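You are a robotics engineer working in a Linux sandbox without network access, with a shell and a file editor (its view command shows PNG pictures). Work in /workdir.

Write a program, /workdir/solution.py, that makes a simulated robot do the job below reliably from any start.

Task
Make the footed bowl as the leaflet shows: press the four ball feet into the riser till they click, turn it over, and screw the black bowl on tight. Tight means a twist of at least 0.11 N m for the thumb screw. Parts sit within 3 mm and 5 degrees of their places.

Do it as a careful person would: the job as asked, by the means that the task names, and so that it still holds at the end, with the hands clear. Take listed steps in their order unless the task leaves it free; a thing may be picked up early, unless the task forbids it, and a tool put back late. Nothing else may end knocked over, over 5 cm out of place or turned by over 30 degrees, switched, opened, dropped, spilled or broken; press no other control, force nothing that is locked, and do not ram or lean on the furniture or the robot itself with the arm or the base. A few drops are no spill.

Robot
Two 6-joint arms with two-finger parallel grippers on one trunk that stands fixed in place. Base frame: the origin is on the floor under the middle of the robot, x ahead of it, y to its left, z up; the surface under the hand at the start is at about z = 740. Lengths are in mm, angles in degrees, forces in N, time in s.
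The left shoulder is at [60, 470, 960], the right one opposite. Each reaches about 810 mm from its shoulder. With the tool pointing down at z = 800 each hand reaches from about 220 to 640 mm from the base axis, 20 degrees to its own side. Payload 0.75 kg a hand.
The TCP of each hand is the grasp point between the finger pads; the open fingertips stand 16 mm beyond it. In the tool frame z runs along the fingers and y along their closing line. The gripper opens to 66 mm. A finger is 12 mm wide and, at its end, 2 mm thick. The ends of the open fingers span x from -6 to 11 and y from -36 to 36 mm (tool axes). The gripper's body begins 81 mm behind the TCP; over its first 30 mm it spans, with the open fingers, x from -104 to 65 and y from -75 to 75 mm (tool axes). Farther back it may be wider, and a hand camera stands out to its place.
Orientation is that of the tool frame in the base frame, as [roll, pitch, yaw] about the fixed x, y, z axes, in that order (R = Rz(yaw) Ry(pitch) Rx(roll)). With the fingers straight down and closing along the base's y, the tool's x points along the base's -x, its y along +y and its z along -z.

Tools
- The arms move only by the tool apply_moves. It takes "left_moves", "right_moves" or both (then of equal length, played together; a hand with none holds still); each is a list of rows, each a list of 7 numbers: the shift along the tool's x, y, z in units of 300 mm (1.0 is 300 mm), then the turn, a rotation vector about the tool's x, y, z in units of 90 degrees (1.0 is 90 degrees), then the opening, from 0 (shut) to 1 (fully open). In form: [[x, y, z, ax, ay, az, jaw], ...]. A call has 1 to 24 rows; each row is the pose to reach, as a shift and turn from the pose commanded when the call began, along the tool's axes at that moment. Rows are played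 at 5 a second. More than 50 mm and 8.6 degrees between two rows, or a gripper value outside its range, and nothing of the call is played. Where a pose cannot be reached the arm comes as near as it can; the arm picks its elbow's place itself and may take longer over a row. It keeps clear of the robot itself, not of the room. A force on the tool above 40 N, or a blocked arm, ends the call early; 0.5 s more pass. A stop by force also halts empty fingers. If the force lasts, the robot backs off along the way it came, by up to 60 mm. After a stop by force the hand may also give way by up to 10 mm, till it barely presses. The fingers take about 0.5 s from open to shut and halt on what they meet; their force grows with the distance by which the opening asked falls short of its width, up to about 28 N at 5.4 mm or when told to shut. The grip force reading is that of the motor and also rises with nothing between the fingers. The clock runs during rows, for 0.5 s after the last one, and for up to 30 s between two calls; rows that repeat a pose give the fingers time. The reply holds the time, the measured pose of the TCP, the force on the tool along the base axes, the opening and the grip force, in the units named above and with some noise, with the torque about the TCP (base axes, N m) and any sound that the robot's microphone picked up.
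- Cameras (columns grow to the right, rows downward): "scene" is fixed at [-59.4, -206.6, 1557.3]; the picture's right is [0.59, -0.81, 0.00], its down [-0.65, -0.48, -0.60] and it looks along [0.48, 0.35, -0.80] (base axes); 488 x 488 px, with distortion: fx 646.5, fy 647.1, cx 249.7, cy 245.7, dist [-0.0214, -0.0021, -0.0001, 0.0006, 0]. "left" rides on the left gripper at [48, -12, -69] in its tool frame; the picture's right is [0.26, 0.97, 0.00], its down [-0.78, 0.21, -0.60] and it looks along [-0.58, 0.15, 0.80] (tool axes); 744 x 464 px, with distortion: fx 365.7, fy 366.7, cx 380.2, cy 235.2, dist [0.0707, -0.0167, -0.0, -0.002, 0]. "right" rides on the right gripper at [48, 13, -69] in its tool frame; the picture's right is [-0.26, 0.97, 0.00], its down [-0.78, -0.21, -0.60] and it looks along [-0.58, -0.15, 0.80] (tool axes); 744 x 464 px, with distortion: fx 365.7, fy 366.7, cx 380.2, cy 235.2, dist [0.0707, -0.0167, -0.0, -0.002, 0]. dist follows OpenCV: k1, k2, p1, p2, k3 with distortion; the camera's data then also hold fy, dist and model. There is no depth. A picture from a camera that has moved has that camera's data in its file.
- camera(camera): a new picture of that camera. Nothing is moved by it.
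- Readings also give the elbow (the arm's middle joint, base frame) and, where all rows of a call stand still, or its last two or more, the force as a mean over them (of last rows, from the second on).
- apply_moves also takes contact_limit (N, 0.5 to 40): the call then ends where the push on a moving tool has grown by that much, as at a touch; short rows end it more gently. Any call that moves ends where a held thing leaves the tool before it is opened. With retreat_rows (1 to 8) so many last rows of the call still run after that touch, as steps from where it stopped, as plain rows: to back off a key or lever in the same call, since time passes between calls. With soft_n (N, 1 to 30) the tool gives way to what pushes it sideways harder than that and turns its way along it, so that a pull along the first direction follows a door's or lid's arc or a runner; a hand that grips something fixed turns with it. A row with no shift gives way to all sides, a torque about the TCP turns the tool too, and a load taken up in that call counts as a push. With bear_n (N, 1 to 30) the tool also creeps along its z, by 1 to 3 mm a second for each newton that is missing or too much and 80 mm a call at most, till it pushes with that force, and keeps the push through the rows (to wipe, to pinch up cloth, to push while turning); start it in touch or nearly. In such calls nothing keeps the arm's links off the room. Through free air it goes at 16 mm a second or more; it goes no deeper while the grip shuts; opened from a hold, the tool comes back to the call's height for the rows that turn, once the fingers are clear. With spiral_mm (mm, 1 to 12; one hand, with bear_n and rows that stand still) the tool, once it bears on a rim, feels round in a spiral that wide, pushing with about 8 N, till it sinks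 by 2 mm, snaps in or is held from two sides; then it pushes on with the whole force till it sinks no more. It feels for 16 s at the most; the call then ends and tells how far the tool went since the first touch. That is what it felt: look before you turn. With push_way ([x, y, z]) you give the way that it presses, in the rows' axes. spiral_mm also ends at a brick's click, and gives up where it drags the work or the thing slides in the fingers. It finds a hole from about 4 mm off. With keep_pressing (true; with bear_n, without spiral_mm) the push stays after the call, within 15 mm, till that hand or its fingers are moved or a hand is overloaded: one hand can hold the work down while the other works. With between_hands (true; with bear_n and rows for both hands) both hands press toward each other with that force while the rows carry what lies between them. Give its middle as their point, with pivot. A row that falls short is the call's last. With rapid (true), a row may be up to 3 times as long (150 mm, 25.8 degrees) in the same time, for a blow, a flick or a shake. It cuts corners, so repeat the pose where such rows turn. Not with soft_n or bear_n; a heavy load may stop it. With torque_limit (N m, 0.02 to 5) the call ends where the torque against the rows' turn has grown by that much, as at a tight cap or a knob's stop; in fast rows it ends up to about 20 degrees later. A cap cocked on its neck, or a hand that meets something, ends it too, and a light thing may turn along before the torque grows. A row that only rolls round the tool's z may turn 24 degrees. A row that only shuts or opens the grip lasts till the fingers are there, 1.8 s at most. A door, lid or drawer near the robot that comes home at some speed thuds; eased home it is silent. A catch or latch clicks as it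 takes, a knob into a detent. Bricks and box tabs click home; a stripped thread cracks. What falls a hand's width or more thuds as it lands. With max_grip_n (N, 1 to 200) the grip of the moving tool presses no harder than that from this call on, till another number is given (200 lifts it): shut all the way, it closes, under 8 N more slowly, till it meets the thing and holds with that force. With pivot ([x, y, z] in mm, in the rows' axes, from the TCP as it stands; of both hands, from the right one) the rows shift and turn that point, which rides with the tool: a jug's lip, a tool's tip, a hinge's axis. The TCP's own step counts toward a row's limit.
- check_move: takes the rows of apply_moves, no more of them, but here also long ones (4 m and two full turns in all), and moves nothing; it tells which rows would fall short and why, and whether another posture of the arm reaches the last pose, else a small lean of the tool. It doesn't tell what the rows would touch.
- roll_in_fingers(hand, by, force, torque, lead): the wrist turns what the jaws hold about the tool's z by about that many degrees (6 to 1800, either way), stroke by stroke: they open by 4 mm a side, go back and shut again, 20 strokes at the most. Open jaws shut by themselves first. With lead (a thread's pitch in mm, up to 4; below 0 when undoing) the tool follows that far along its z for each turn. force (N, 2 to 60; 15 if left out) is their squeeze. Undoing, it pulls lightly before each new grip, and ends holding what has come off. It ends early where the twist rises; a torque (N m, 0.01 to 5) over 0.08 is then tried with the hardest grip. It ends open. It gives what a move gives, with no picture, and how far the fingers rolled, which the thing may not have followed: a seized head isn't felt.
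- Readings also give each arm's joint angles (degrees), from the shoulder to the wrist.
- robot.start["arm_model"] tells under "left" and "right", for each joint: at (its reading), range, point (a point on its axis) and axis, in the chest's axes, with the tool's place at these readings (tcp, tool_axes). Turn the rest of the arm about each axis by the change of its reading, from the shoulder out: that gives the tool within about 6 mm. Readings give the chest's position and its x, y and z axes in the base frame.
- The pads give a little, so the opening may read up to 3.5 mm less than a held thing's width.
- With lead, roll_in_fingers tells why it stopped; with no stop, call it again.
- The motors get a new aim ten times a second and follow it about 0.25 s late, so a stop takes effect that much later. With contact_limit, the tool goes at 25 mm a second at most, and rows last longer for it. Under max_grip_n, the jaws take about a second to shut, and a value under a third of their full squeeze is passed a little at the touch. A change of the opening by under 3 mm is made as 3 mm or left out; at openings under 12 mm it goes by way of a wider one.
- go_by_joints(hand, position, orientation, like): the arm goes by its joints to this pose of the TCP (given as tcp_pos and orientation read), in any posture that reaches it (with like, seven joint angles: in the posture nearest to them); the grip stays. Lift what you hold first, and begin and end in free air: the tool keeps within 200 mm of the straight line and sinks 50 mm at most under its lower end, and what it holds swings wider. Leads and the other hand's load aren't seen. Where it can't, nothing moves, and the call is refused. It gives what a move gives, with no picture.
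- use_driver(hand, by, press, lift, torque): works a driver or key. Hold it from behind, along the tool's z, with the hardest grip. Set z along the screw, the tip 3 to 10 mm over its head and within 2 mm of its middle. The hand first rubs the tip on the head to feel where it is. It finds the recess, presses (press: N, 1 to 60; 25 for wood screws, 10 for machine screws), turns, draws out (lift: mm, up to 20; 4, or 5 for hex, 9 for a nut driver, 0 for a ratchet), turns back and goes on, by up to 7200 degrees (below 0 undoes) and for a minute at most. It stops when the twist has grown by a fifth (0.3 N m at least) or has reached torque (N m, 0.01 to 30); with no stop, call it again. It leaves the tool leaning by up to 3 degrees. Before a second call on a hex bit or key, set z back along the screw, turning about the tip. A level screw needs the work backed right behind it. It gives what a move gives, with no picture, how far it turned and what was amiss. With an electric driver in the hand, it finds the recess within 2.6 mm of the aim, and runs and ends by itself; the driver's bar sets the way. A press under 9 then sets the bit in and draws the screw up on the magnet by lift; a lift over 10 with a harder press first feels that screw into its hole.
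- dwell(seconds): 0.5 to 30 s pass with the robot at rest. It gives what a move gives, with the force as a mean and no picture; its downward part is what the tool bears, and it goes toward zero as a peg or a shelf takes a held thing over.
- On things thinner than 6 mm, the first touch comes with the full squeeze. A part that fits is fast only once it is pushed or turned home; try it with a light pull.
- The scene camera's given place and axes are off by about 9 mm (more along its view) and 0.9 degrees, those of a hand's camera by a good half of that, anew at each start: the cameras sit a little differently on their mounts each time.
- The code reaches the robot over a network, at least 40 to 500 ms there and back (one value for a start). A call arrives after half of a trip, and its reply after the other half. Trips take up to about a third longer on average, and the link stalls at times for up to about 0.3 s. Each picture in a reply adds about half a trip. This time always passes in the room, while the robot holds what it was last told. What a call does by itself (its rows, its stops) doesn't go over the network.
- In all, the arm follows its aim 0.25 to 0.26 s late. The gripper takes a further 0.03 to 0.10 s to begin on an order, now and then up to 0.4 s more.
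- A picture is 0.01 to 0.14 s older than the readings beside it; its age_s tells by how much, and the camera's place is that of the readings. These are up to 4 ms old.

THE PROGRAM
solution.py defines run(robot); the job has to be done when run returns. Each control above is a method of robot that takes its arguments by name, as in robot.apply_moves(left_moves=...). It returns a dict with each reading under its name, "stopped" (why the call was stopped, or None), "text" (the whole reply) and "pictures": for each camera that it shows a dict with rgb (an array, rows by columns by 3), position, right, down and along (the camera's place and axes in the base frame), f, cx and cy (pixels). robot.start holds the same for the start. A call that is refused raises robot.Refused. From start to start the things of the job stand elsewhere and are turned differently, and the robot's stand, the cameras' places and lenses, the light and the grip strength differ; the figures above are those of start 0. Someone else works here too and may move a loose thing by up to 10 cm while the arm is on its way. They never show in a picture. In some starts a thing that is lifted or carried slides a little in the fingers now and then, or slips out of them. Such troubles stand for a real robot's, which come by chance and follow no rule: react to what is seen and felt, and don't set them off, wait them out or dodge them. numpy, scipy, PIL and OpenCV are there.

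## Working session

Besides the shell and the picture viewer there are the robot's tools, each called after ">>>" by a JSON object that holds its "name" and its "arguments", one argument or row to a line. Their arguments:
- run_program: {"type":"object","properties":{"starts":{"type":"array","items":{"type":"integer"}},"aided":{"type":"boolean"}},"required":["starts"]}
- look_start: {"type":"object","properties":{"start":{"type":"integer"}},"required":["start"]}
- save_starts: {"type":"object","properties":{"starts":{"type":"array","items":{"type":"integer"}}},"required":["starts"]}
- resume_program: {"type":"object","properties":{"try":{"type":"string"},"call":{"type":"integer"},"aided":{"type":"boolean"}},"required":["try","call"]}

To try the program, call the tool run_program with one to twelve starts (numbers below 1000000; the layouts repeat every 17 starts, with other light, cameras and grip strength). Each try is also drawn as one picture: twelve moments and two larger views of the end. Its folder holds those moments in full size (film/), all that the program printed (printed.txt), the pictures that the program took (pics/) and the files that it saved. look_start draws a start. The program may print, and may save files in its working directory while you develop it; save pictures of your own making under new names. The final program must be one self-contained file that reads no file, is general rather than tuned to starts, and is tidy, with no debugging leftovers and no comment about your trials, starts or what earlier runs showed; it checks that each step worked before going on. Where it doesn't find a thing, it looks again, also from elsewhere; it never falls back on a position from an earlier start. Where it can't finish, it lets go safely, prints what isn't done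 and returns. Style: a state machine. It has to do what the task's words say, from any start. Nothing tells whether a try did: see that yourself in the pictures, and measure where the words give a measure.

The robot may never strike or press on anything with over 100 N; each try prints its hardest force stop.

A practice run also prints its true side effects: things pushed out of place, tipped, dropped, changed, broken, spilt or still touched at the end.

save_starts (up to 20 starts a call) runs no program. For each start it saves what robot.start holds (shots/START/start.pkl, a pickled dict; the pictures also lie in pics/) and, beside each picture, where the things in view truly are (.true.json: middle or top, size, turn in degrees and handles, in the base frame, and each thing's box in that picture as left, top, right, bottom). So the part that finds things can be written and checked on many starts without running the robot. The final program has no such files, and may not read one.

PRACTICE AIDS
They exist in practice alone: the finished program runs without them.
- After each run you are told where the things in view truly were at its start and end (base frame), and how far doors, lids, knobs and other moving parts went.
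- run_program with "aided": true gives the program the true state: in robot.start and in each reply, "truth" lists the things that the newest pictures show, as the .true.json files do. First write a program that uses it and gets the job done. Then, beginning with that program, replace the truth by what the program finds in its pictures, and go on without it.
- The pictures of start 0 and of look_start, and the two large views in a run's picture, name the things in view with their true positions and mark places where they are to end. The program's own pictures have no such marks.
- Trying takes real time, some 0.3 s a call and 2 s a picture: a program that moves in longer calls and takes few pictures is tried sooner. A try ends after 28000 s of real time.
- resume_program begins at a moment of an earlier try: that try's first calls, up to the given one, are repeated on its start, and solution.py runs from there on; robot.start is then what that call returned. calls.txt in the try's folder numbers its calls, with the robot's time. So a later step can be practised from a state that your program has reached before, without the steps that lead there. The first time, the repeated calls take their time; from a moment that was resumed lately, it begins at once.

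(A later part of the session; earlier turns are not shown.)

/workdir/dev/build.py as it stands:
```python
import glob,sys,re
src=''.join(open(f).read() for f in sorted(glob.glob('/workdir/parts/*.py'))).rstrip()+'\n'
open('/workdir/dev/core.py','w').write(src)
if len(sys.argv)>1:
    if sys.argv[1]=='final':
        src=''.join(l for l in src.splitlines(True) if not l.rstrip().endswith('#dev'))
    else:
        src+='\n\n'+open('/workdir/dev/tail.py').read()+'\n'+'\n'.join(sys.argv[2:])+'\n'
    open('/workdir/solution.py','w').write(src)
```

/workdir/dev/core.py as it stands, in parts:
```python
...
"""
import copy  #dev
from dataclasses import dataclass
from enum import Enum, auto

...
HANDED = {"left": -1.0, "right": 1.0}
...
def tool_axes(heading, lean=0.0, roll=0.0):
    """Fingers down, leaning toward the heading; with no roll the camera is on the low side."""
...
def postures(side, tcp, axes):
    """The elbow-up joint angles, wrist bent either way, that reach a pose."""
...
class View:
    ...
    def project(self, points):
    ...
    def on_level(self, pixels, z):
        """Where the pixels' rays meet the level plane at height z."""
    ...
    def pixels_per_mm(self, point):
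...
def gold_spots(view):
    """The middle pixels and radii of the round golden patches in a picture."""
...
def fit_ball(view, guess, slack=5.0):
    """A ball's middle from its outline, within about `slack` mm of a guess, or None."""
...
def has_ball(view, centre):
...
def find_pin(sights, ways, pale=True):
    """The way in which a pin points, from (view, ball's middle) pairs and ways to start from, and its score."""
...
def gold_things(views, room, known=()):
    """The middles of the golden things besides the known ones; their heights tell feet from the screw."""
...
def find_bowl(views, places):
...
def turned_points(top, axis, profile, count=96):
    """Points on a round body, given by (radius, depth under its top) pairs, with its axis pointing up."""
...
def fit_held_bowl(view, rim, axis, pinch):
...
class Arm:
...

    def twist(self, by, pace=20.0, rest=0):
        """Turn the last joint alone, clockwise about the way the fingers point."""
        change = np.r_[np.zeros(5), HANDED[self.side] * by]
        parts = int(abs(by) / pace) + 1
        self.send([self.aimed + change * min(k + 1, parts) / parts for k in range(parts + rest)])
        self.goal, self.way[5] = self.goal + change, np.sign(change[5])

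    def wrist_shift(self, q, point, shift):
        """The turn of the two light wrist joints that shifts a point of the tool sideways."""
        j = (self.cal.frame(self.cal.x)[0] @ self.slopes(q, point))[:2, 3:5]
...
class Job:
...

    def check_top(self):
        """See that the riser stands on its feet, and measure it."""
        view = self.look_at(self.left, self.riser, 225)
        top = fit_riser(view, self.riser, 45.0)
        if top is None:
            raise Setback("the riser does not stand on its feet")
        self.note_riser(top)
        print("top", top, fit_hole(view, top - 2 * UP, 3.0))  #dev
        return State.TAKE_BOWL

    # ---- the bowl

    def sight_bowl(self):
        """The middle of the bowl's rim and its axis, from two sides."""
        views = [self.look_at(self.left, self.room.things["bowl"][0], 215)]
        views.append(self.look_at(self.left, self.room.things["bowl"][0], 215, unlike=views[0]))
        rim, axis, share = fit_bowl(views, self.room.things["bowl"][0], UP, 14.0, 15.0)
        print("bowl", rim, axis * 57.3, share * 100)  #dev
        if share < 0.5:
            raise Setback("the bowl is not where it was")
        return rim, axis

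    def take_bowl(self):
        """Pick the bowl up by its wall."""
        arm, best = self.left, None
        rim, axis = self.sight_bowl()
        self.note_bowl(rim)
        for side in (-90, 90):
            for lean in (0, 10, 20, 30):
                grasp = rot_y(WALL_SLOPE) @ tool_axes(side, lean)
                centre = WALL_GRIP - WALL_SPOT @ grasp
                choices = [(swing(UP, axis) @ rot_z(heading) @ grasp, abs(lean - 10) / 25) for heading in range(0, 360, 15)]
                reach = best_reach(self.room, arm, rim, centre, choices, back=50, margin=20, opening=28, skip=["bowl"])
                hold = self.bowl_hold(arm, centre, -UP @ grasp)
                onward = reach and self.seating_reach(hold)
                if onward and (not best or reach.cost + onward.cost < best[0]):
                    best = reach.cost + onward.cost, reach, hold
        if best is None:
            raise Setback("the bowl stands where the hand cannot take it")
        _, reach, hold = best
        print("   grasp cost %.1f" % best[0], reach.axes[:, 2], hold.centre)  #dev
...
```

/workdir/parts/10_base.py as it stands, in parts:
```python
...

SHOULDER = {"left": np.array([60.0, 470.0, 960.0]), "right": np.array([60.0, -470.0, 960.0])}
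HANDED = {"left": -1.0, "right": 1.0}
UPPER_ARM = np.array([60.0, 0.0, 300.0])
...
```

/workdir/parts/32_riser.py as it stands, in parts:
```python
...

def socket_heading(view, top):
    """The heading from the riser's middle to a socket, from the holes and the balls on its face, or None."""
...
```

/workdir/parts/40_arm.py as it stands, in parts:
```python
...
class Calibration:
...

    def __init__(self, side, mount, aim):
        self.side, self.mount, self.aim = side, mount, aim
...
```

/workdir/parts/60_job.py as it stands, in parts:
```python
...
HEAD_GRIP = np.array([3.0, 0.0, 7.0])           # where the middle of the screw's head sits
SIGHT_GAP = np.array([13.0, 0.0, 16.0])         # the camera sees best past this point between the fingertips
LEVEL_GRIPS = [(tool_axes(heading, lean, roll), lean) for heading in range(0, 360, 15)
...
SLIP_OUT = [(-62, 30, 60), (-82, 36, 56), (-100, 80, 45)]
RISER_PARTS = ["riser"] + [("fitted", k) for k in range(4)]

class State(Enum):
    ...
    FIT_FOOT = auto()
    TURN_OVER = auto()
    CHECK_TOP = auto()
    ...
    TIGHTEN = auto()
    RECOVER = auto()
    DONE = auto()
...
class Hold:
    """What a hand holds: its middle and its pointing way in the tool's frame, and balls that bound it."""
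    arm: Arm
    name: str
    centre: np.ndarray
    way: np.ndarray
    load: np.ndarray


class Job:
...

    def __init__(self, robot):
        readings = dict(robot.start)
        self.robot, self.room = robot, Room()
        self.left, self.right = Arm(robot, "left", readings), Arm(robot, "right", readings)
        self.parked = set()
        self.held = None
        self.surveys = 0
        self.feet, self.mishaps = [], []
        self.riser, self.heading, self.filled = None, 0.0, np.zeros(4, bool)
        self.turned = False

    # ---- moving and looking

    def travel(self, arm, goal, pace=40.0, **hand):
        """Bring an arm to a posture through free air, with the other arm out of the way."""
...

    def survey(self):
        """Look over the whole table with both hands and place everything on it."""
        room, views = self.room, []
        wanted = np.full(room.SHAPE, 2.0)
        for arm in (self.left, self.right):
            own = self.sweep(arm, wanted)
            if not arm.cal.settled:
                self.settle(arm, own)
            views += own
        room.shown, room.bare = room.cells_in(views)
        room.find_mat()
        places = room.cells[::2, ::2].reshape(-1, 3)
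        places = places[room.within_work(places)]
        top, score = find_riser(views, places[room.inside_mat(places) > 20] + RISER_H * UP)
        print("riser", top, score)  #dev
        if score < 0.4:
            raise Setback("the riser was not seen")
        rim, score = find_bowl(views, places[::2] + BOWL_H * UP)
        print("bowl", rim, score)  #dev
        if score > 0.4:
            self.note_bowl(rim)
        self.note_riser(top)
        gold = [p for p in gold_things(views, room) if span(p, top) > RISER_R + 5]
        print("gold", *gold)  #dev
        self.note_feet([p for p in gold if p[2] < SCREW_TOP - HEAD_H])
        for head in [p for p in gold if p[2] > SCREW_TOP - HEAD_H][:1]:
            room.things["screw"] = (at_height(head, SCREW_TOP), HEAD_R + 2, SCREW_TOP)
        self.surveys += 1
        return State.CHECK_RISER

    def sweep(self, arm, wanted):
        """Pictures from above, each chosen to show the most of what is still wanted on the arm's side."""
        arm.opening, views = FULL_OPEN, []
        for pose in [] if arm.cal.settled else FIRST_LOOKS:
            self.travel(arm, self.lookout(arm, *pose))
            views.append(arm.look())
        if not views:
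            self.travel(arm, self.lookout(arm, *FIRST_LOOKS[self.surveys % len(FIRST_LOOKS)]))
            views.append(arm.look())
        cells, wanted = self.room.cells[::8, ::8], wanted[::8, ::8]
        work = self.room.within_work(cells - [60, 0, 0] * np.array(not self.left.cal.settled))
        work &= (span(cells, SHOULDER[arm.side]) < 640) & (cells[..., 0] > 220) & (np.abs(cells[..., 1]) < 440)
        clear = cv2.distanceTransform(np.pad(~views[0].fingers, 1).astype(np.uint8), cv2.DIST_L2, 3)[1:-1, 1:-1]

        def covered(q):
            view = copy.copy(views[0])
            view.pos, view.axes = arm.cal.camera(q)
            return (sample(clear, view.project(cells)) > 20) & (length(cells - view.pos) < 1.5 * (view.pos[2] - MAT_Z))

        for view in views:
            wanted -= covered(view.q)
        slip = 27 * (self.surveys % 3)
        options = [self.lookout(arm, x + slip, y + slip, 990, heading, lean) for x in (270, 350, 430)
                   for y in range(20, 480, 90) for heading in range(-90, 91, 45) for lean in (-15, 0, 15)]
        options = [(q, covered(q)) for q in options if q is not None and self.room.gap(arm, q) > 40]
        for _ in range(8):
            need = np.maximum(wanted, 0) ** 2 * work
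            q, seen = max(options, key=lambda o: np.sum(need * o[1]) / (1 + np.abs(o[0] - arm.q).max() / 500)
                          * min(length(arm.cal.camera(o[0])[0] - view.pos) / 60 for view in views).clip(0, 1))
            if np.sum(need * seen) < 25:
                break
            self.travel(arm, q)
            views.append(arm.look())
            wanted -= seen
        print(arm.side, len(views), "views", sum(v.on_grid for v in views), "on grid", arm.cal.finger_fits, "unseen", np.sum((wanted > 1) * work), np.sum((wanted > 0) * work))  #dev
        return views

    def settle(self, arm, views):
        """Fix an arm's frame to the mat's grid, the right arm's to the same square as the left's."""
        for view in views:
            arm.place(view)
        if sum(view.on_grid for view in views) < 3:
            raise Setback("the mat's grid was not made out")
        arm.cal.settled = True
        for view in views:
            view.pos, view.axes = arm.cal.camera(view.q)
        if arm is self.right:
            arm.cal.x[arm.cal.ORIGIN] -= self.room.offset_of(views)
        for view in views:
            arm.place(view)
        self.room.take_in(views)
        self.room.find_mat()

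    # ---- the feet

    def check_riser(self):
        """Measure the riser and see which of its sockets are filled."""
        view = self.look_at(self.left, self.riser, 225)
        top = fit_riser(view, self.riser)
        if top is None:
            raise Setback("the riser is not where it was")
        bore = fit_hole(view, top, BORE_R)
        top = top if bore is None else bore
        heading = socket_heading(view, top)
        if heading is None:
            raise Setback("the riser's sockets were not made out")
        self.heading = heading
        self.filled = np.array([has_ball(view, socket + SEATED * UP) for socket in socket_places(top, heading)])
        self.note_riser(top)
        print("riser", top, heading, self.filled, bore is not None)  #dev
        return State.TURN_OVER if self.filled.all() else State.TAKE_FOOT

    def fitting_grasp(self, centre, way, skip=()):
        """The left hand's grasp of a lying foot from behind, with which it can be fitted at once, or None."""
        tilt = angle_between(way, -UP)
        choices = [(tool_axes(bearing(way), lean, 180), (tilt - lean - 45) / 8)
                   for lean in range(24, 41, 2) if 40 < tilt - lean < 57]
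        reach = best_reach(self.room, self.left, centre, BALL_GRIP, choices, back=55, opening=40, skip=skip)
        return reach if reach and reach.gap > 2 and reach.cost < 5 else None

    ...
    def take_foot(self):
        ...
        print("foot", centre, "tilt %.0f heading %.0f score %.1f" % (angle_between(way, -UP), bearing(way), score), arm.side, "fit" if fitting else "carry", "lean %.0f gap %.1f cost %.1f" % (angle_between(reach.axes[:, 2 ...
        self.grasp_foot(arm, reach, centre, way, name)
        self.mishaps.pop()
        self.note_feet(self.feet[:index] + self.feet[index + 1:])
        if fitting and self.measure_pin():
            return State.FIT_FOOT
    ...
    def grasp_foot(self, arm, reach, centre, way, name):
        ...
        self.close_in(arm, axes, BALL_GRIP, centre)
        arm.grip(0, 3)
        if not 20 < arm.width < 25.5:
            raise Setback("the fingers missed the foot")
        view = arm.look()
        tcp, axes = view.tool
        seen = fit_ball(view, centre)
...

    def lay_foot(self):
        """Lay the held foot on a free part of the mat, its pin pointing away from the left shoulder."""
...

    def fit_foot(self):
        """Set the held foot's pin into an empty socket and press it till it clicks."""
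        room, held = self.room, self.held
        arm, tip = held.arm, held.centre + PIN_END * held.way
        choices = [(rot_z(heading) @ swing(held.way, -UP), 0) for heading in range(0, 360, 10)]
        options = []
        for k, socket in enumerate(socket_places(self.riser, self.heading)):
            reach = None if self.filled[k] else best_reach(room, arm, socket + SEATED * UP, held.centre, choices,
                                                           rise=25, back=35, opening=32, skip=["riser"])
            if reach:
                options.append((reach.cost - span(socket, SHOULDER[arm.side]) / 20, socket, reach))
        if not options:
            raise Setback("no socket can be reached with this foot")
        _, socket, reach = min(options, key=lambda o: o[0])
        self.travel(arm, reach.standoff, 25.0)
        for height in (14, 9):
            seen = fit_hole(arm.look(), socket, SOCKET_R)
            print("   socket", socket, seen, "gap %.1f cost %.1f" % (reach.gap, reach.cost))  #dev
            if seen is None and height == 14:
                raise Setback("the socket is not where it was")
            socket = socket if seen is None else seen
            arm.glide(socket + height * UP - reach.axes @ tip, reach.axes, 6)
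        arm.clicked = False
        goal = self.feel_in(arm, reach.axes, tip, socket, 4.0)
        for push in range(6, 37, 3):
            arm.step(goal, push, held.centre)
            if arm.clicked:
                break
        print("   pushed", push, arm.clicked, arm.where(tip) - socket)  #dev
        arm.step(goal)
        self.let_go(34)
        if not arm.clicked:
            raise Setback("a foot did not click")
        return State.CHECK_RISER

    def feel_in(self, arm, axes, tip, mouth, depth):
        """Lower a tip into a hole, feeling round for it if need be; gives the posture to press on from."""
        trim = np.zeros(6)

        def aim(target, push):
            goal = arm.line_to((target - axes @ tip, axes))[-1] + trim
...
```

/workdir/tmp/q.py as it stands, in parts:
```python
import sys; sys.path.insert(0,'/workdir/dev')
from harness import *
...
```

View /workdir/tmp/a.png

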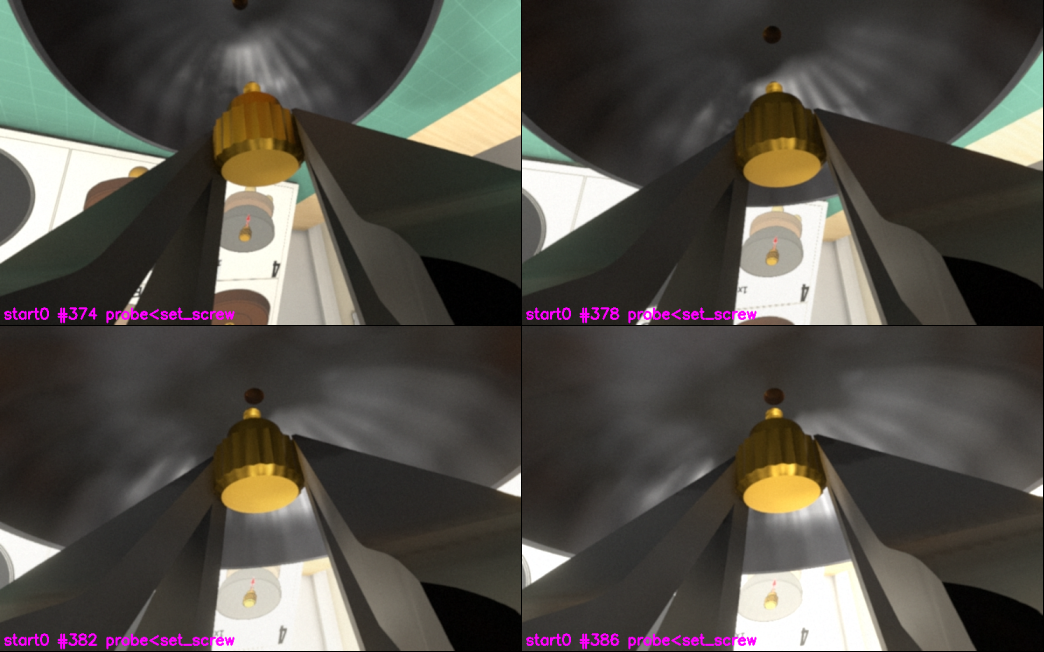

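```bash
cd /workdir; cp -r parts tmp/parts_bak1; cat > tmp/e.py <<'E'
import sys; sys.path.insert(0,'/workdir/dev')
from ed import *
J='60_job.py'
sub(J,'''SIGHT_GAP = np''','''TWIST_GRIP = np.array([0.5, 0.0, 4.0])          # the same, on the wrist's axis, for turning it
BALL_PRESS = np.array([3.8, 0.0, 26.5])         # where a ball lies under fingertips that are 12 mm apart
PAST_BOWL = unit([-0.42, -0.40, 1.02])          # the way in which the camera sees past a held bowl
SIGHT_GAP = np''')
sub(J,'''RISER_PARTS =''','''STROKE = 270.0
TIGHT_TWIST = 0.165             # N m over the wrist's own friction; leaves a margin over the 0.11 asked for
RISER_PARTS =''')
sub(J,'''    TURN_OVER = auto()''','''    PRESS_FEET = auto()
    TURN_OVER = auto()''')
sub(J,'''    RECOVER = auto()''','''    FINISH = auto()
    RECOVER = auto()''')
sub(J,'''    """What a hand holds: its middle and its pointing way in the tool's frame, and balls that bound it."""
    arm: Arm
    name: str
    centre: np.ndarray
    way: np.ndarray
    load: np.ndarray
''','''    """What a hand holds: its middle and its pointing way in the tool's frame, and how it was taken."""
    arm: Arm
    name: str
    centre: np.ndarray
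    way: np.ndarray
    width: float = 0.0
    home: np.ndarray = None

    @property
    def load(self):
        """Balls (x, y, z, radius) that bound the thing."""
        if self.name == "bowl":
            balls = turned_points(self.centre, -self.way, [(52, 14), (24, 36)], 10)
            return np.c_[balls, np.full(len(balls), 16)]
        return np.array([[*self.centre, HEAD_R], [*(self.tip - 4 * self.way), PIN_R]])

    @property
    def tip(self):
        """The middle of the end that goes into its place."""
        return self.centre + {"screw": SCREW_H - HEAD_H / 2, "bowl": BOWL_H}.get(self.name, PIN_END) * self.way

    def upright(self, step):
        """Choices of the tool's axes with which the thing points straight down."""
        return [(rot_z(heading) @ swing(self.way, -UP), 0) for heading in range(0, 360, step)]
''')
func(J,'__init__','''
    def __init__(self, robot):
        readings = dict(robot.start)
        self.robot, self.room = robot, Room()
        self.left, self.right = Arm(robot, "left", readings), Arm(robot, "right", readings)
        self.parked = set()
        self.held = None
        self.surveys = 0
        self.feet, self.mishaps, self.laid = [], [], []
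        self.riser, self.heading, self.filled = None, 0.0, np.zeros(4, bool)
        self.clicked = []
        self.tipped = self.turned = self.bowl_on = self.screw_in = self.tight = False
        self.insert_offset = np.zeros(3)
''')
func(J,'survey','''
    def survey(self):
        """Look over the whole table with both hands, place everything on it, and see how far the job is."""
        room, views = self.room, []
        wanted = np.full(room.SHAPE, 2.0)
        self.surveys += 1
        for arm in (self.left, self.right):
            own = self.sweep(arm, wanted)
            if not arm.cal.settled:
                self.settle(arm, own)
            room.take_in(own)
            room.find_mat()
            arm.cal.border = room.mat_middle - room.MAT_WIDTH / 2 - 60
            views += own
        room.shown, room.bare = room.cells_in(views)
        room.find_mat()
        places = room.cells[::2, ::2].reshape(-1, 3)
        places = places[room.within_work(places)]
        heights = [MAT_Z + BOWL_H, BOWL_ON_RISER][:1 + self.turned]
        rim, score = max((find_bowl(views, places[::2] + (z - MAT_Z) * UP) for z in heights), key=lambda o: o[1])
        print("bowl", rim, score)  #dev
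        self.bowl_on = bool(score > 0.4 and rim[2] > STANDING_TOP + HEAD_R)
        if score > 0.4:
            self.note_bowl(rim)
        if self.bowl_on:
            top = at_height(rim, STANDING_TOP)
        else:
            places, heights = places[room.inside_mat(places) > 20], [MAT_Z + RISER_H, STANDING_TOP][:1 + self.tipped]
            top, score = max((find_riser(views, places + (z - MAT_Z) * UP) for z in heights), key=lambda o: o[1])
            print("riser", top, score)  #dev
            if score < 0.4:
                raise Setback("the riser was not seen")
        self.turned = bool(top[2] > MAT_Z + RISER_H + SEATED)
        self.note_riser(top)
        gold = gold_things(views, room, [at_height(top, SCREW_SET - HEAD_H / 2)] if self.screw_in else [])
        gold = [p for p in gold if span(p, top) > RISER_R + 5]
        print("gold", *gold)  #dev
        self.note_feet([p for p in gold if p[2] < SCREW_TOP - HEAD_H])
        for head in [p for p in gold if p[2] > SCREW_TOP - HEAD_H][:1]:
            room.things["screw"] = (at_height(head, SCREW_TOP), HEAD_R + 2, SCREW_TOP)
        return State.CHECK_BOWL if self.bowl_on else State.CHECK_TOP if self.turned else State.CHECK_RISER
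''')
func(J,'sweep','''
    def sweep(self, arm, wanted):
        """Pictures from above, each chosen to show the most of what is still wanted on the arm's side."""
        arm.opening, views = FULL_OPEN, []
        if arm.cal.settled:
            arm.cal.loosen()
        else:
            arm.cal = Calibration(arm.side, arm.cal.mount, arm.cal.aim)
            for q in self.first_looks(arm):
                self.travel(arm, q)
                views.append(arm.look())
        cells, wanted = self.room.cells[::8, ::8], wanted[::8, ::8]
        work = self.room.within_work(cells - [60, 0, 0] * np.array(not self.left.cal.settled))
        work &= (span(cells, SHOULDER[arm.side]) < 640) & (cells[..., 0] > 220) & (np.abs(cells[..., 1]) < 440)
        for view in views:
            wanted -= arm.would_show(view.q, cells)
        options = [(q, arm.would_show(q, cells)) for q in self.lookouts(arm)]

        def worth(option):
            q, seen = option
            novel = min([length(arm.cal.camera(q)[0] - view.pos) / 60 for view in views] + [1])
            return np.sum(np.maximum(wanted, 0) ** 2 * work * seen) * novel / (1 + np.abs(q - arm.q).max() / 500)

        while len(views) < 12 and worth(best := max(options, key=worth)) > 20:
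            self.travel(arm, best[0])
            views.append(arm.look())
            wanted -= best[1]
        print(arm.side, len(views), "views", sum(v.on_grid for v in views), "on grid", arm.cal.finger_fits, "unseen", np.sum((wanted > 1) * work), np.sum((wanted > 0) * work))  #dev
        return views

    def lookouts(self, arm):
        """Postures well above the table, other ones at each survey."""
        slip = 27 * ((self.surveys - 1) % 3)
        options = [self.lookout(arm, x + slip, y + slip, 990, heading, lean) for x in (270, 350, 430)
                   for y in range(-70, 480, 90) for heading in range(-90, 91, 45) for lean in (-15, 0, 15)]
        return [q for q in options if q is not None and self.room.gap(arm, q) > 40]

    def first_looks(self, arm):
        """Varied postures that show the mat's grid; the right arm goes by what the left one has seen."""
        if arm is self.left:
            slip = 25 * ((self.surveys - 1) % 3)
            options = [self.lookout(arm, x, y + slip, *rest) for x, y, *rest in FIRST_LOOKS]
            return [q for q in options if q is not None]
        frame = slice(arm.cal.HEADING, arm.cal.ORIGIN.stop)
        arm.cal.x[frame], arm.cal.border = self.left.cal.x[frame], self.left.cal.border
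        cells = self.room.cells[::8, ::8]
        bare = self.room.bare[::8, ::8] & (self.room.inside_mat(cells) > 0)
        options = [(np.sum(arm.would_show(q, cells) * bare / length(cells - arm.cal.camera(q)[0]) ** 3), q)
                   for q in self.lookouts(arm)]
        chosen = []
        for _ in range(6):
            chosen.append(max(options, key=lambda o: o[0] * min([length(o[1] - q) for q in chosen] + [60]))[1])
        return chosen[:1] + sorted(chosen[1:], key=lambda q: q[5])
''')
func(J,'settle','''
    def settle(self, arm, views):
        """Fix an arm's frame to the mat's grid, the right arm's to the same square as the left's."""
        for view in views:
            arm.place(view)
        if sum(view.on_grid for view in views) < 3:
            raise Setback("the mat's grid was not made out")
        for view in views:
            view.pos, view.axes = arm.cal.camera(view.q)
        offset = self.room.offset_of(views) if arm is self.right else np.zeros(2)
        if offset is None:
            raise Setback("the two hands' pictures were not matched")
        arm.cal.x[arm.cal.ORIGIN] -= offset
        arm.cal.settled = True
        for view in views:
            arm.place(view)
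''')
func(J,'check_riser','''
    def check_riser(self):
        """Measure the riser and see which of its sockets are filled."""
        view = self.look_at(self.left, self.riser, 225)
        top = fit_riser(view, self.riser)
        if top is None:
            raise Setback("the riser is not where it was")
        bore = fit_hole(view, top, BORE_R)
        top = top if bore is None else bore
        heading = socket_heading(view, top)
        if heading is None:
            raise Setback("the riser's sockets were not made out")
        sockets = socket_places(top, heading)
        strays = [ball for ball in balls_on(view, top) if span(sockets, ball).min() > 7]
        self.heading = heading
        self.filled = np.array([has_ball(view, socket + SEATED * UP) and all(span(socket, ball) > 12 for ball in strays)
                                for socket in sockets])
        self.note_riser(top)
        self.note_feet([foot for foot in self.feet if span(foot, top) > RISER_R] + strays)
        print("riser", top, heading, self.filled, bore is not None, strays)  #dev
        if self.filled.sum() > len(self.clicked):
            return State.PRESS_FEET
        return State.TURN_OVER if self.filled.all() else State.TAKE_FOOT
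''')
sub('32_riser.py','''def socket_heading(view, top):''','''def balls_on(view, top):
    """The middles of the balls that lie or sit on the riser's upper face."""
    spots = [(view.on_level(pixel, top[2] + BALL_R), radius) for pixel, radius in gold_spots(view)]
    return [ball for ball, radius in spots if span(ball, top) < RISER_R and radius > 9 * view.pixels_per_mm(ball)]


def socket_heading(view, top):''')
sub('10_base.py','''
SHOULDER =''','''SCREW_SET = BOWL_ON_RISER - BOWL_FLOOR + 27.0   # the same, set in the riser
SCREW_TRAVEL = 6.0              # from there till it is tight

SHOULDER =''')
sub(J,'''for lean in range(24, 41, 2) if 40 < tilt - lean < 57]''','''for lean in range(12, 41, 2) if 38 < tilt - lean < 57]''')
sub(J,'''        if fitting and self.measure_pin():''','''        if fitting and self.measure_pin(arm.look()):''')
func(J,'grasp_foot','''
    def grasp_foot(self, arm, reach, centre, way):
        arm.opening = 40
        self.travel(arm, reach.standoff, opening=40)
        centre = self.sight_foot(arm.look(), centre)
        axes = reach.axes
        arm.glide(centre - axes @ (BALL_GRIP + [0, 0, 18]), axes, 12)
        centre = self.sight_foot(arm.look(), centre)
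        self.close_in(arm, axes, BALL_GRIP, centre)
        self.grasp(Hold(arm, "foot", BALL_GRIP, way @ arm.pose()[1]), 20, 25.5)
        view = arm.look()
        tcp, axes = view.tool
        seen = fit_ball(view, centre)
        if seen is not None:
            self.held.centre = (view.on_level(view.project(seen), centre[2]) - tcp) @ axes
        print("   held at", self.held.centre, arm.width, seen is not None)  #dev
        arm.shift(50 * UP)

    def grasp(self, hold, least, most):
        """Shut the fingers, and see by their opening that they have the thing."""
        arm = hold.arm
        arm.grip(0, 4)
        if not least < arm.width < most:
            raise Setback("the fingers missed the " + hold.name)
        self.held, hold.width, hold.home = hold, arm.width, arm.q
''')
sub(J,'''self.grasp_foot(arm, reach, centre, way, name)''','''self.grasp_foot(arm, reach, centre, way)''')
func(J,'measure_pin','''
    def measure_pin(self, view, pale=True):
        """See how the held foot's pin points; true if it can be fitted so."""
        held = self.held
        tcp, axes = view.tool
        seen = fit_ball(view, tcp + axes @ held.centre)
        if seen is None:
            return False
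        ways = np.array([axes @ rot_x(side) @ rot_y(lean) @ UP for lean in range(15, 75, 3) for side in range(-21, 22, 3)])
        way, score = find_pin([(view, seen)], ways, pale)
        held.centre = (view.pos + unit(seen - view.pos) * length(tcp + axes @ held.centre - view.pos) - tcp) @ axes
        if score > 0.5:
            held.way = way @ axes
        print("   in hand", held.centre, (seen - tcp) @ axes, "alpha %.1f side %.1f score %.1f" % (angle_between(held.way, UP), np.degrees(np.arcsin(held.way[1])), score))  #dev
        return score > 0.5 and angle_between(held.way, UP) < 61 and abs(held.way[1]) < 0.2
''')
func(J,'lay_foot','''
    def laying_choices(self, heading):
        """Choices of the tool's axes with which the held foot's pin points along a heading, best nearly at rest."""
        pin = self.held.way
        side = unit(np.cross(pin, np.cross([0, 1.0, 0], pin)))
        in_hand = np.array([np.cross(side, pin), side, pin])
        choices = [(rot_z(heading) @ rot_y(180 - tilt) @ rot_z(roll + half) @ in_hand, (tilt - 74) / 12 + abs(roll) / 50)
                   for tilt in (74, 84, 96, 110, 125) for roll in (-25, 0, 25) for half in (0, 180)]
        return [(axes, cost + lean / 60) for axes, cost in choices if (lean := angle_between(axes[:, 2], -UP)) < 47]

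    def lay_foot(self):
        """Lay the held foot on a free part of the mat so that the left hand can take it for fitting."""
        room, held = self.room, self.held
        arm, here = held.arm, held.arm.where(held.centre)
        spots = room.cells[::12, ::12].reshape(-1, 3) + BALL_R * UP
        spots = spots[(room.inside_mat(spots) > 30) & (room.to_things(spots - 20 * UP) > 42) & room.within_work(spots)]
        costs = (span(spots, here) / 300 + np.maximum(span(spots, SHOULDER["left"]) - 530, 0) / 40
                 + np.maximum(span(spots, SHOULDER[arm.side]) - 560, 0) / 50
                 + sum(1.0 * (span(spots, place) < 40) for place in self.laid))
        best = None
        for cost, spot in sorted(zip(costs, spots), key=lambda o: o[0])[:40]:
            if best and cost > best[0] - 1:
                break
            headings = bearing(spot - SHOULDER["left"]) + np.arange(-90, 91, 15)
            grasps = [self.fitting_grasp(spot, rot_z(heading) @ rot_y(100) @ UP) for heading in headings]
            choices = [(axes, extra + max(grasp.cost for grasp in grasps[k:k + 3]) / 3)
                       for k, heading in enumerate(headings[1:-1]) if all(grasps[k:k + 3])
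                       for axes, extra in self.laying_choices(heading)]
            reach = best_reach(room, arm, spot, held.centre, choices, rise=45, opening=36)
            if reach and (not best or cost + reach.cost < best[0]):
                best = cost + reach.cost, spot, reach
        if best is None:
            raise Setback("no free place for a foot")
        _, spot, reach = best
        print("   lay at", spot, "cost %.1f lean %.0f tilt %.0f heading %.0f" % (best[0], angle_between(reach.axes[:, 2], -UP), angle_between(reach.axes @ held.way, -UP), bearing(reach.axes @ held.way)))  #dev
        self.travel(arm, reach.standoff, 25.0)
        self.notice_bowl(arm.look())
        self.close_in(arm, reach.axes, held.centre, spot + 0.5 * UP)
        self.let_go(36)
        self.note_feet(self.feet + [spot])
        self.laid.append(spot)
        return State.TAKE_FOOT
''')
func(J,'fit_foot','''
    def fit_foot(self):
        """Set the held foot's pin into an empty socket and press it till it clicks."""
        room, held = self.room, self.held
        arm, options = held.arm, []
        for socket in socket_places(self.riser, self.heading)[~self.filled]:
            reach = best_reach(room, arm, socket + SEATED * UP, held.centre, held.upright(10),
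                               rise=25, back=35, opening=32, skip=["riser"])
            if reach:
                options.append((reach.cost - span(socket, SHOULDER[arm.side]) / 20, socket, reach))
        if not options:
            raise Setback("no socket can be reached with this foot")
        _, socket, reach = min(options, key=lambda o: o[0])
        self.travel(arm, reach.standoff, 25.0)
        socket, axes = fit_hole(arm.look(), socket, SOCKET_R), reach.axes
        print("   socket", socket, "gap %.1f cost %.1f" % (reach.gap, reach.cost))  #dev
        if socket is None:
            raise Setback("the socket is not where it was")
        arm.clicked = False
        for attempt in range(6):
            arm.glide(socket + 14 * UP - axes @ held.tip, axes, 6)
            view = arm.look()
            seen = fit_hole(view, socket, SOCKET_R)
            socket = socket if seen is None else seen
            if attempt:
                self.measure_pin(view, pale=False)
                axes = swing(axes @ held.way, -UP) @ axes
            arm.glide(socket + 9 * UP - axes @ held.tip, axes, 6)
            tip = Feeler(arm, axes, held.tip)
            if tip.feel_in(socket + 1.5 * (attempt > 1) * level(90.0 * attempt), 6.5):
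                break
            arm.shift(10 * UP, 6)
        else:
            raise Setback("the socket was not found")
        self.press_home(arm, tip.goal_for(at_height(socket, tip.place()[2] - 1)), held.centre)
        if arm.clicked:
            self.clicked.append(socket)
        self.let_go(34)
        self.laid = []
        return State.CHECK_RISER

    @staticmethod
    def press_home(arm, goal, point):
        """Press down harder and harder till a click is heard, and ease off."""
        for push in range(6, 55, 3):
            if arm.clicked or arm.reading("wrist_force")[2] > 29:
                break
            arm.step(goal, push, point)
        print("   pushed", push, arm.clicked, arm.reading("wrist_force"), arm.where(point))  #dev
        arm.step(goal)

    def press_feet(self):
        """Press with the fingertips on the feet that were not heard to click."""
        arm = self.left
        for k in np.flatnonzero(self.filled):
            socket = socket_places(self.riser, self.heading)[k]
            if any(span(socket, place) < 15 for place in self.clicked):
                continue
            choices = [(axes, lean / 10) for axes, lean in LEVEL_GRIPS if lean < 30]
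            ball = socket + SEATED * UP
            reach = best_reach(self.room, arm, ball, BALL_PRESS, choices, rise=30, opening=12, skip=[("fitted", k)])
            if reach is None:
                raise Setback("a foot cannot be reached to press it")
            arm.opening = 12
            self.travel(arm, reach.standoff, opening=12)
            self.close_in(arm, reach.axes, BALL_PRESS, ball + 4 * UP)
            self.close_in(arm, reach.axes, BALL_PRESS, ball + UP)
            arm.clicked = False
            self.press_home(arm, arm.goal, BALL_PRESS)
            arm.shift(30 * UP)
        self.clicked = list(socket_places(self.riser, self.heading)[self.filled])
        return State.CHECK_RISER
''')
func(J,'feel_in','')
open(P+'40_arm.py','a').write('''
class Feeler:
    """Small, soft moves of a held thing's tip, kept on their aim by the light wrist joints."""

    def __init__(self, arm, axes, tip):
        self.arm, self.axes, self.tip = arm, axes, tip
        self.trim = np.zeros(6)

    def place(self):
        return self.arm.where(self.tip)

    def goal_for(self, target):
        return self.arm.line_to((target - self.axes @ self.tip, self.axes))[-1] + self.trim

    def aim(self, target, push=0.0):
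        self.arm.step(self.goal_for(target), push, self.tip)
        self.trim += 0.8 * self.arm.wrist_shift(self.arm.q, self.tip, target - self.place())

    def circle(self, middle, step):
        """One step of a spiral round a place, bearing lightly on what lies under the tip."""
        target = middle + 0.72 * np.sqrt(step) * level(175 * np.sqrt(step))
        self.aim(at_height(target, min(middle[2] - 2, self.place()[2] - 1.5)), 2)

    def feel_in(self, mouth, depth):
        """Lower the tip onto a hole and feel round for it; true once it has sunk that deep."""
        for height in (6, 4, 2.5, 2, 0.5, -1):
            self.aim(mouth + height * UP)
        for step in range(8):
            self.circle(mouth, step)
            while mouth[2] - 12 < (height := self.place()[2]) < mouth[2] - 3:
                self.aim(at_height(mouth, height - 2), 3)
                if height - self.place()[2] < 0.5:
                    break
            if self.place()[2] < mouth[2] - depth:
                print("   in after", step, self.place() - mouth)  #dev
                return True
        print("   not in", self.place() - mouth)  #dev
        return False

''')
sub(J,'''        arm.grip(0, 3)
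        if not 20 < arm.width < 25.5:
            raise Setback("the fingers missed the riser's ball")
        self.held = Hold(arm, "riser", BALL_GRIP, UP, np.array([[*BALL_GRIP, BALL_R]]))
''','''        self.grasp(Hold(arm, "riser", BALL_GRIP, UP), 20, 25.5)
        self.tipped = True
''')
E
python3 tmp/e.py; tail -25 parts/40_arm.py | head -5; grep -n "def grip" -A8 parts/40_arm.py; grep -n "# ---- the bowl" parts/60_job.py
```

```text
    def aim(self, target, push=0.0):
        self.arm.step(self.goal_for(target), push, self.tip)
        self.trim += 0.8 * self.arm.wrist_shift(self.arm.q, self.tip, target - self.place())

    def circle(self, middle, step):
286:    def grip(self, opening, rows=2, **options):
287-        self.opening = opening
288-        self.send([self.aimed] * rows, **options)
289-
290-
291-class Feeler:
292-    """Small, soft moves of a held thing's tip, kept on their aim by the light wrist joints."""
293-
294-    def __init__(self, arm, axes, tip):
646:    # ---- the bowl
```

```bash
cd /workdir; cat > tmp/e.py <<'E'
import sys; sys.path.insert(0,'/workdir/dev')
from ed import *
J='60_job.py'
s=open(P+J).read()
s=s[:s.index('    def check_top(self):')]
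s+='''    def check_top(self):
        """See that the riser stands on its feet, and measure it."""
        view = self.look_at(self.left, self.riser, 225)
        top = fit_riser(view, self.riser, 45.0)
        if top is None or balls_on(view, top - 11 * UP):
            raise Setback("the riser does not stand on its feet")
        self.note_riser(top)
        print("top", top, fit_hole(view, top - 2 * UP, 3.0))  #dev
        return State.TAKE_BOWL

    # ---- the bowl

    def sight_bowl(self):
        """The middle of the bowl's rim and its axis, from two sides; also sees whether the screw is in it."""
        if "bowl" not in self.room.things:
            raise Setback("the bowl was not seen")
        views = [self.look_at(self.left, self.room.things["bowl"][0], 215)]
        views.append(self.look_at(self.left, self.room.things["bowl"][0], 215, unlike=views[0]))
        rim, axis, share = fit_bowl(views, self.room.things["bowl"][0], UP, 14.0, 15.0)
        print("bowl", rim, axis * 57.3, share * 100)  #dev
        if share < 0.5:
            raise Setback("the bowl is not where it was")
        self.screw_in = self.bowl_on and any(has_ball(view, rim - (BOWL_FLOOR - 18) * axis) for view in views)
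        holes = [(view, find_bowl_hole(view, rim - BOWL_FLOOR * axis, axis, 5.0)) for view in views]
        holes = [(view, view.project(hole)) for view, hole in holes if hole is not None and not self.screw_in]
        if holes:
            rim, axis, _ = fit_bowl(views, rim, axis, 4.0, 5.0, more=lambda top, way: np.tile(np.concatenate(
                [view.project(top - BOWL_FLOOR * way) - pixel for view, pixel in holes]), 4))
        print("    ", rim, axis * 57.3, len(holes), self.screw_in)  #dev
        self.note_bowl(rim)
        return rim, axis

    def take_bowl(self):
        """Pick the bowl up by its wall."""
        arm, best = self.left, None
        rim, axis = self.sight_bowl()
        for lean in (0, 10, 20, 30):
            grasp = rot_y(WALL_SLOPE) @ tool_axes(90, lean)
            hold = Hold(arm, "bowl", WALL_GRIP - WALL_SPOT @ grasp, -UP @ grasp)
            choices = [(swing(UP, axis) @ rot_z(heading) @ grasp, abs(lean - 10) / 25) for heading in range(0, 360, 15)]
            reach = best_reach(self.room, arm, rim, hold.centre, choices, back=50, margin=20, opening=28, skip=["bowl"])
            onward = reach and self.seating_reach(hold)
            if onward and (not best or reach.cost + onward.cost < best[0]):
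                best = reach.cost + onward.cost, reach, hold
        if best is None:
            raise Setback("the bowl stands where the hand cannot take it")
        _, reach, hold = best
        print("   grasp cost %.1f" % best[0], reach.axes[:, 2], hold.centre)  #dev
        arm.opening = 28
        self.travel(arm, reach.standoff, opening=28)
        rim, _, share = fit_bowl([arm.look()], rim, axis, 6.0, 1.0)
        print("   again", rim, share * 100)  #dev
        if share < 0.4:
            raise Setback("the bowl is not where it was")
        arm.glide(rim - reach.axes @ (hold.centre + [0, 0, 20]), reach.axes, 10)
        self.close_in(arm, reach.axes, hold.centre, rim)
        self.grasp(hold, 0.5, 9)
        self.bowl_on = False
        del self.room.things["bowl"]
        tcp, axes = arm.pose()
        arm.glide(tcp + 70 * UP, swing(axes @ hold.way, -UP) @ axes, 8)
        return State.SET_BOWL

    def seating_reach(self, hold):
        return best_reach(self.room, hold.arm, self.riser, hold.tip, hold.upright(15), rise=40, margin=20,
                          opening=28, skip=["riser", "bowl"], load=hold.load)

    def measure_bowl(self):
        """See how the bowl sits in the hand."""
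        held = self.held
        view = held.arm.look()
        tcp, axes = view.tool
        rim, axis, share = fit_held_bowl(view, tcp + axes @ held.centre, -axes @ held.way, tcp + axes @ WALL_GRIP)
        print("   in hand", (rim - tcp) @ axes, -axis @ axes * 57.3, share * 100, "was", held.centre, held.way * 57.3, held.arm.width)  #dev
        if share < 0.4:
            raise Setback("the bowl was not made out in the hand")
        held.centre, held.way = (rim - tcp) @ axes, -axis @ axes

    def sight_riser_past_bowl(self):
        held = self.held
        arm = held.arm
        reach = best_reach(self.room, arm, self.riser, arm.cal.mount + 225 * PAST_BOWL, held.upright(15),
                           margin=20, opening=28, load=held.load)
        if reach is None:
            raise Setback("no place to look at the riser from")
        self.travel(arm, reach.standoff, 15.0)
        top = fit_riser(arm.look(), self.riser, 15.0)
        print("   riser", top, "was", self.riser)  #dev
        if top is None:
            raise Setback("the riser is not where it was")
        self.note_riser(top)

    def set_bowl(self):
        """Dip one edge of the held bowl's foot into the riser's seat, and draw it along to the seat's wall."""
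        held = self.held
        arm = held.arm
        self.measure_bowl()
        self.sight_riser_past_bowl()
        reach = self.seating_reach(held)
        if reach is None:
            raise Setback("the bowl cannot be brought to the riser")
        self.travel(arm, reach.standoff, 15.0)
        axes = reach.axes
        draw = level(bearing(axes @ (WALL_GRIP - held.centre)))
        for height in (22, 8):
            self.measure_bowl()
            axes = swing(axes @ held.way, -UP - 0.08 * draw) @ axes
            self.close_in(arm, axes, held.tip, self.riser + height * UP - 3.5 * draw)
        for height, along in ((-1.5, -3.5), (-2.5, 0), (-2.5, 2.5)):
            arm.glide(self.riser + height * UP + along * draw - axes @ held.tip, axes, 3)
        self.probe(arm, "down", ("black bowl", "round riser"), held.tip)  #dev
        self.let_go(26)
        self.bowl_on = True
        self.note_bowl(at_height(self.riser, BOWL_ON_RISER))
        return State.CHECK_BOWL

    def check_bowl(self):
        """See that the bowl sits level in the seat."""
        rim, axis = self.sight_bowl()
        if rim[2] < BOWL_ON_RISER - 15:
            raise Setback("the bowl is not on the riser")
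        if not self.screw_in and angle_between(axis, UP) > 2.6:
            return State.TAKE_BOWL
        offset = at_height(self.riser - rim, 0)
        self.insert_offset = 0.6 * unit(offset) * min(length(offset), 2.5)
        self.note_riser(at_height(rim, STANDING_TOP))
        return State.TIGHTEN if self.screw_in else State.TAKE_SCREW

    # ---- the screw

    def screw_reach(self, hold):
        return best_reach(self.room, hold.arm, at_height(self.riser, SCREW_SET - SCREW_H), hold.tip, hold.upright(15),
                          rise=60, margin=20, opening=36, skip=["riser", "bowl"])

    @staticmethod
    def sight_head(arm, top, slack, height_slack):
        """The middle of the top of the upright screw's head."""
        top, _, share = fit_head(arm.look(), top, UP, np.array([slack, slack, height_slack]), 0.1)
        print("   head", top, share * 100)  #dev
        if share < 0.35:
            raise Setback("the screw is not where it was")
        return top

    def take_screw(self):
        """Draw the thumb screw out of its holder by its head."""
        if "screw" not in self.room.things:
            raise Setback("the screw was not seen")
        top, best = self.room.things["screw"][0], None
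        for arm in (self.left, self.right):
            for lean in (24, 32):
                hold = Hold(arm, "screw", HEAD_GRIP, -UP @ tool_axes(0, lean))
                choices = [(tool_axes(heading, lean), lean / 16) for heading in range(0, 360, 15)]
                reach = best_reach(self.room, arm, top - HEAD_H / 2 * UP, HEAD_GRIP, choices, rise=35, back=20,
                                   opening=44, skip=["screw"])
                onward = reach and self.screw_reach(hold)
                if onward and (not best or reach.cost + onward.cost < best[0]):
                    best = reach.cost + onward.cost, reach, hold
        if best is None:
            raise Setback("the screw stands where no hand can take it")
        _, reach, hold = best
        arm = hold.arm
        print("screw", arm.side, "cost %.1f" % best[0], hold.way)  #dev
        arm.opening = 44
        self.travel(arm, reach.standoff, opening=44)
        for height, slack in ((16, 10.0), (0, 4.0)):
            top = self.sight_head(arm, top, slack, 0.3)
            self.close_in(arm, reach.axes, HEAD_GRIP, top + (height - HEAD_H / 2) * UP)
        self.grasp(hold, 21, 27.5)
        del self.room.things["screw"]
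        arm.shift(16 * UP, 4)
        arm.shift(35 * UP)
        return State.SET_SCREW

    def measure_screw(self, view):
        """See how the screw sits in the hand."""
        held = self.held
        tcp, axes = view.tool
        top, axis, share = fit_head(view, tcp + axes @ (held.centre - HEAD_H / 2 * held.way), -axes @ held.way, 3.0, 3.0)
        if share > 0.4:
            held.centre, held.way = (top - HEAD_H / 2 * axis - tcp) @ axes, -axis @ axes
        print("   in hand", held.centre, held.way * 57.3, held.tip, share * 100)  #dev

    def set_screw(self):
        """Put the screw through the bowl's floor and stand it in the riser's thread."""
        held = self.held
        arm, reach = held.arm, self.screw_reach(held)
        if reach is None:
            raise Setback("the screw cannot be brought to the bowl")
        self.travel(arm, reach.standoff, 25.0)
        view = arm.look()
        rim, _, share = fit_bowl([view], at_height(self.riser, BOWL_ON_RISER), UP, np.array([8.0, 8.0, 0.5]), 0.3)
        print("   rim", rim, share * 100)  #dev
        if share < 0.4:
            raise Setback("the bowl is not where it was")
        mouth, axes = at_height(rim, BOWL_ON_RISER - BOWL_FLOOR), reach.axes
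        self.measure_screw(view)
        for attempt in range(5):
            for height, slack in ((26, 5.0), (15, 2.5)):
                axes = swing(axes @ held.way, -UP) @ axes
                arm.glide(mouth + height * UP - axes @ held.tip, axes, 8)
                view = arm.look()
                self.measure_screw(view)
                seen = find_bowl_hole(view, mouth, UP, slack)
                print("   hole", seen)  #dev
                mouth = mouth if seen is None else seen
            tip = Feeler(arm, axes, held.tip)
            if tip.feel_in(mouth + 1.2 * (attempt > 1) * level(120.0 * attempt), 3.0):
                break
            arm.shift(10 * UP, 6)
        else:
            raise Setback("the bowl's hole was not found")
        for step in range(6):
            tip.circle(mouth + self.insert_offset - 5 * UP, step)
            print("      ", tip.place() - mouth)  #dev
        tip.aim(at_height(mouth + self.insert_offset, tip.place()[2]))
        self.probe(arm, "set", ("thumb screw", "black bowl", "round riser"), held.tip)  #dev
        self.held, self.screw_in = None, True
        arm.grip(40, 3)
        arm.shift(70 * UP)
        return State.TIGHTEN

    def over_screw(self, top):
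        """Bring a hand straight over the screw with its wrist wound back; gives the arm and its own friction."""
        options = [(strain(q * [1, 1, 1, 1, 1, 0]) + abs(q[5] + 157 * HANDED[arm.side]) / 5 + (arm is self.right), arm, q)
                   for arm in (self.left, self.right) for heading in range(0, 360, 5)
                   if arm.cal.postures(top - 12 * UP, tool_axes(heading))
                   for q in arm.cal.postures(top + 50 * UP, tool_axes(heading)) if abs(q[3]) < 90]
        if not options:
            raise Setback("no hand reaches straight over the screw")
        _, arm, q = min(options, key=lambda o: o[0])
        arm.opening = 44
        self.travel(arm, q, opening=44)
        return arm, np.mean([arm.twist(5.5, rest=1) for _ in range(4)])

    @staticmethod
    def stroke(arm, idle):
        """Turn the held head on by a stroke, or till it is tight; gives the angle and the last twist."""
        turned, twists = 0.0, [0.0] * 3
        while turned < STROKE and np.mean(twists[-3:]) < TIGHT_TWIST:
            by = min(15.0 if twists[-1] > 0.1 else 45.0, STROKE - turned)
            twists.append(arm.twist(by, rest=1) - idle)
            turned += by
        print("   stroke", turned, "idle %.3f" % idle, *("%.2f" % t for t in twists[3:]), arm.reading("wrist_force"), arm.width)  #dev
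        return turned, np.mean(twists[-3:])

    def tighten(self):
        """Turn the screw stroke by stroke, pressing down so that the riser does not turn along."""
        top = at_height(self.riser, SCREW_SET - SCREW_TRAVEL / 2)
        arm, idle = self.over_screw(top)
        axes = tool_axes(bearing(-arm.pose()[1][:, 0]))
        top = self.sight_head(arm, top, 7.0, 2.0)
        self.close_in(arm, axes, TWIST_GRIP, top + 13 * UP)
        push, heights = 15.0, []
        while not self.tight:
            top = self.sight_head(arm, top, 4.0, 1.0)
            heights.append(top[2])
            if len(heights) > 16:
                raise Setback("the screw does not go in")
            self.close_in(arm, axes, TWIST_GRIP, top - HEAD_H / 2 * UP)
            self.grasp(Hold(arm, "screw", TWIST_GRIP, UP), 21, 27.5)
            self.held = None
            if len(heights) % 4 == 0 and heights[-4] - heights[-1] < 0.8 and top[2] > SCREW_SET - 2:
                head = Feeler(arm, axes, TWIST_GRIP)
                for step in range(10):
                    head.circle(top - HEAD_H / 2 * UP, step)
            for share in (0.5, 1.0):
                arm.step(arm.goal, share * push, TWIST_GRIP)
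            turned, twist = self.stroke(arm, idle)
            self.probe(arm, "turned", ("thumb screw", "round riser"), TWIST_GRIP)  #dev
            arm.step(arm.goal)
            arm.grip(40, 2)
            self.tight = twist >= (TIGHT_TWIST if push < 25 else 0.13)
            if not self.tight:
                push = min(push + 5 * (twist > 0.08), 25.0)
                arm.twist(-turned)
        arm.shift(70 * UP)
        self.note_riser(at_height(top, STANDING_TOP))
        self.note_bowl(at_height(top, BOWL_ON_RISER))
        return State.FINISH

    def finish(self):
        """See that the bowl stands level with the screw in it, and take the hands away."""
        rim, axis = self.sight_bowl()
        if not self.screw_in or angle_between(axis, UP) > 5:
            self.tight = False
            raise Setback("the bowl is not screwed on")
        self.park(self.left)
        self.park(self.right)
        return State.DONE

    # ---- setbacks

    def withdraw(self, arm):
        """Take a hand up out of the work, with what it still holds."""
        if arm.astray:
            arm.resync()
        held = self.held if self.held and self.held.arm is arm else None
        if held and held.name == "riser" and arm.width > held.width / 2:
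            arm.shift(min(MAT_Z + 92 - arm.where(BALL_GRIP)[2], 0) * UP, 6)
        if held and (arm.width < held.width / 2 or held.name == "riser"):
            self.held = held = None
        tcp, axes = arm.pose()
        if tcp[2] < BOWL_ON_RISER + 20:
            if not held:
                arm.grip(max(arm.opening, min(arm.width + 12, FULL_OPEN)), 3)
            arm.shift(55 * (UP if held or self.bowl_on else unit(UP - axes[:, 2])))

    def put_down(self):
        """Lay a held foot on the mat; put anything else back where it was taken from."""
        held = self.held
        if held.name == "foot":
            self.lay_foot()
            return
        arm = held.arm
        tcp, axes = arm.cal.tool(held.home)
        self.travel(arm, (line_path(arm, held.home, (tcp + 60 * UP, axes)) or [held.home])[-1], 15.0)
        self.close_in(arm, axes, np.zeros(3), tcp + 15 * UP)
        arm.glide(tcp, axes, 4)
        self.let_go(held.width + 18)

    def recover(self):
        """Get the hands clear, put down what they hold, and look afresh."""
        for arm in (self.left, self.right):
            self.withdraw(arm)
        if self.held:
            self.put_down()
        return State.SURVEY

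    def give_up(self):
        for step in (self.recover, lambda: self.park(self.left), lambda: self.park(self.right)):
            self.attempt(step)
        steps = {"the four feet pressed into the riser": len(self.clicked) >= 4 or self.turned,
                 "the riser turned over": self.turned, "the bowl set on the riser": self.bowl_on,
                 "the screw tightened": self.tight}
        print("Not done: " + (", ".join(step for step, done in steps.items() if not done) or "the last check"))

    def attempt(self, step):
        """What a step returns, or None after a setback."""
        try:
            return step()
        except (Setback, self.robot.Refused, ValueError, cv2.error) as trouble:
            if not isinstance(trouble, Setback): print(traceback.format_exc())  #dev
            print("Setback in %s: %s" % (step.__name__, trouble))
            self.setbacks += 1
            return None

    def run(self):
        state = State.SURVEY
        for _ in range(120):
            self.entering(state)  #dev
            state = self.attempt(getattr(self, state.name.lower())) or State.RECOVER
            if state is State.DONE:
                print("Done: the footed bowl is made.")
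                return
            if self.setbacks >= 12:
                break
        self.give_up()


def run(robot):
    Job(robot).run()
'''
open(P+J,'w').write(s)
sub(J,"        self.surveys = 0\n","        self.surveys = self.setbacks = 0\n")
sub('10_base.py',"import copy  #dev\n","import copy  #dev\nimport traceback  #dev\n")
func('40_arm.py','twist','''
    def twist(self, by, pace=20.0, rest=0):
        """Turn the last joint alone, clockwise about the way the fingers point; gives the torque against that."""
        change = np.r_[np.zeros(5), HANDED[self.side] * by]
        parts = int(abs(by) / pace) + 1
        self.send([self.aimed + change * min(k + 1, parts) / parts for k in range(parts + rest)])
        self.goal, self.way[5] = self.goal + change, np.sign(change[5])
        return -self.reading("moment") @ self.read_pose()[1][:, 2]
''')
E
python3 tmp/e.py; python3 dev/build.py; grep -n "def send" -A14 parts/40_arm.py | head -3; python3 -m pyflakes dev/core.py 2>&1 | head; python3 -c "import sys; sys.path.insert(0,'dev'); import core"
```

```text
187:    def send(self, commands, **options):
188-        """Play joint commands as rows of tool poses."""
189-        tcp, axes = linkage(self.side, self.aimed)[:2]
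python3.13: No module named pyflakes
```

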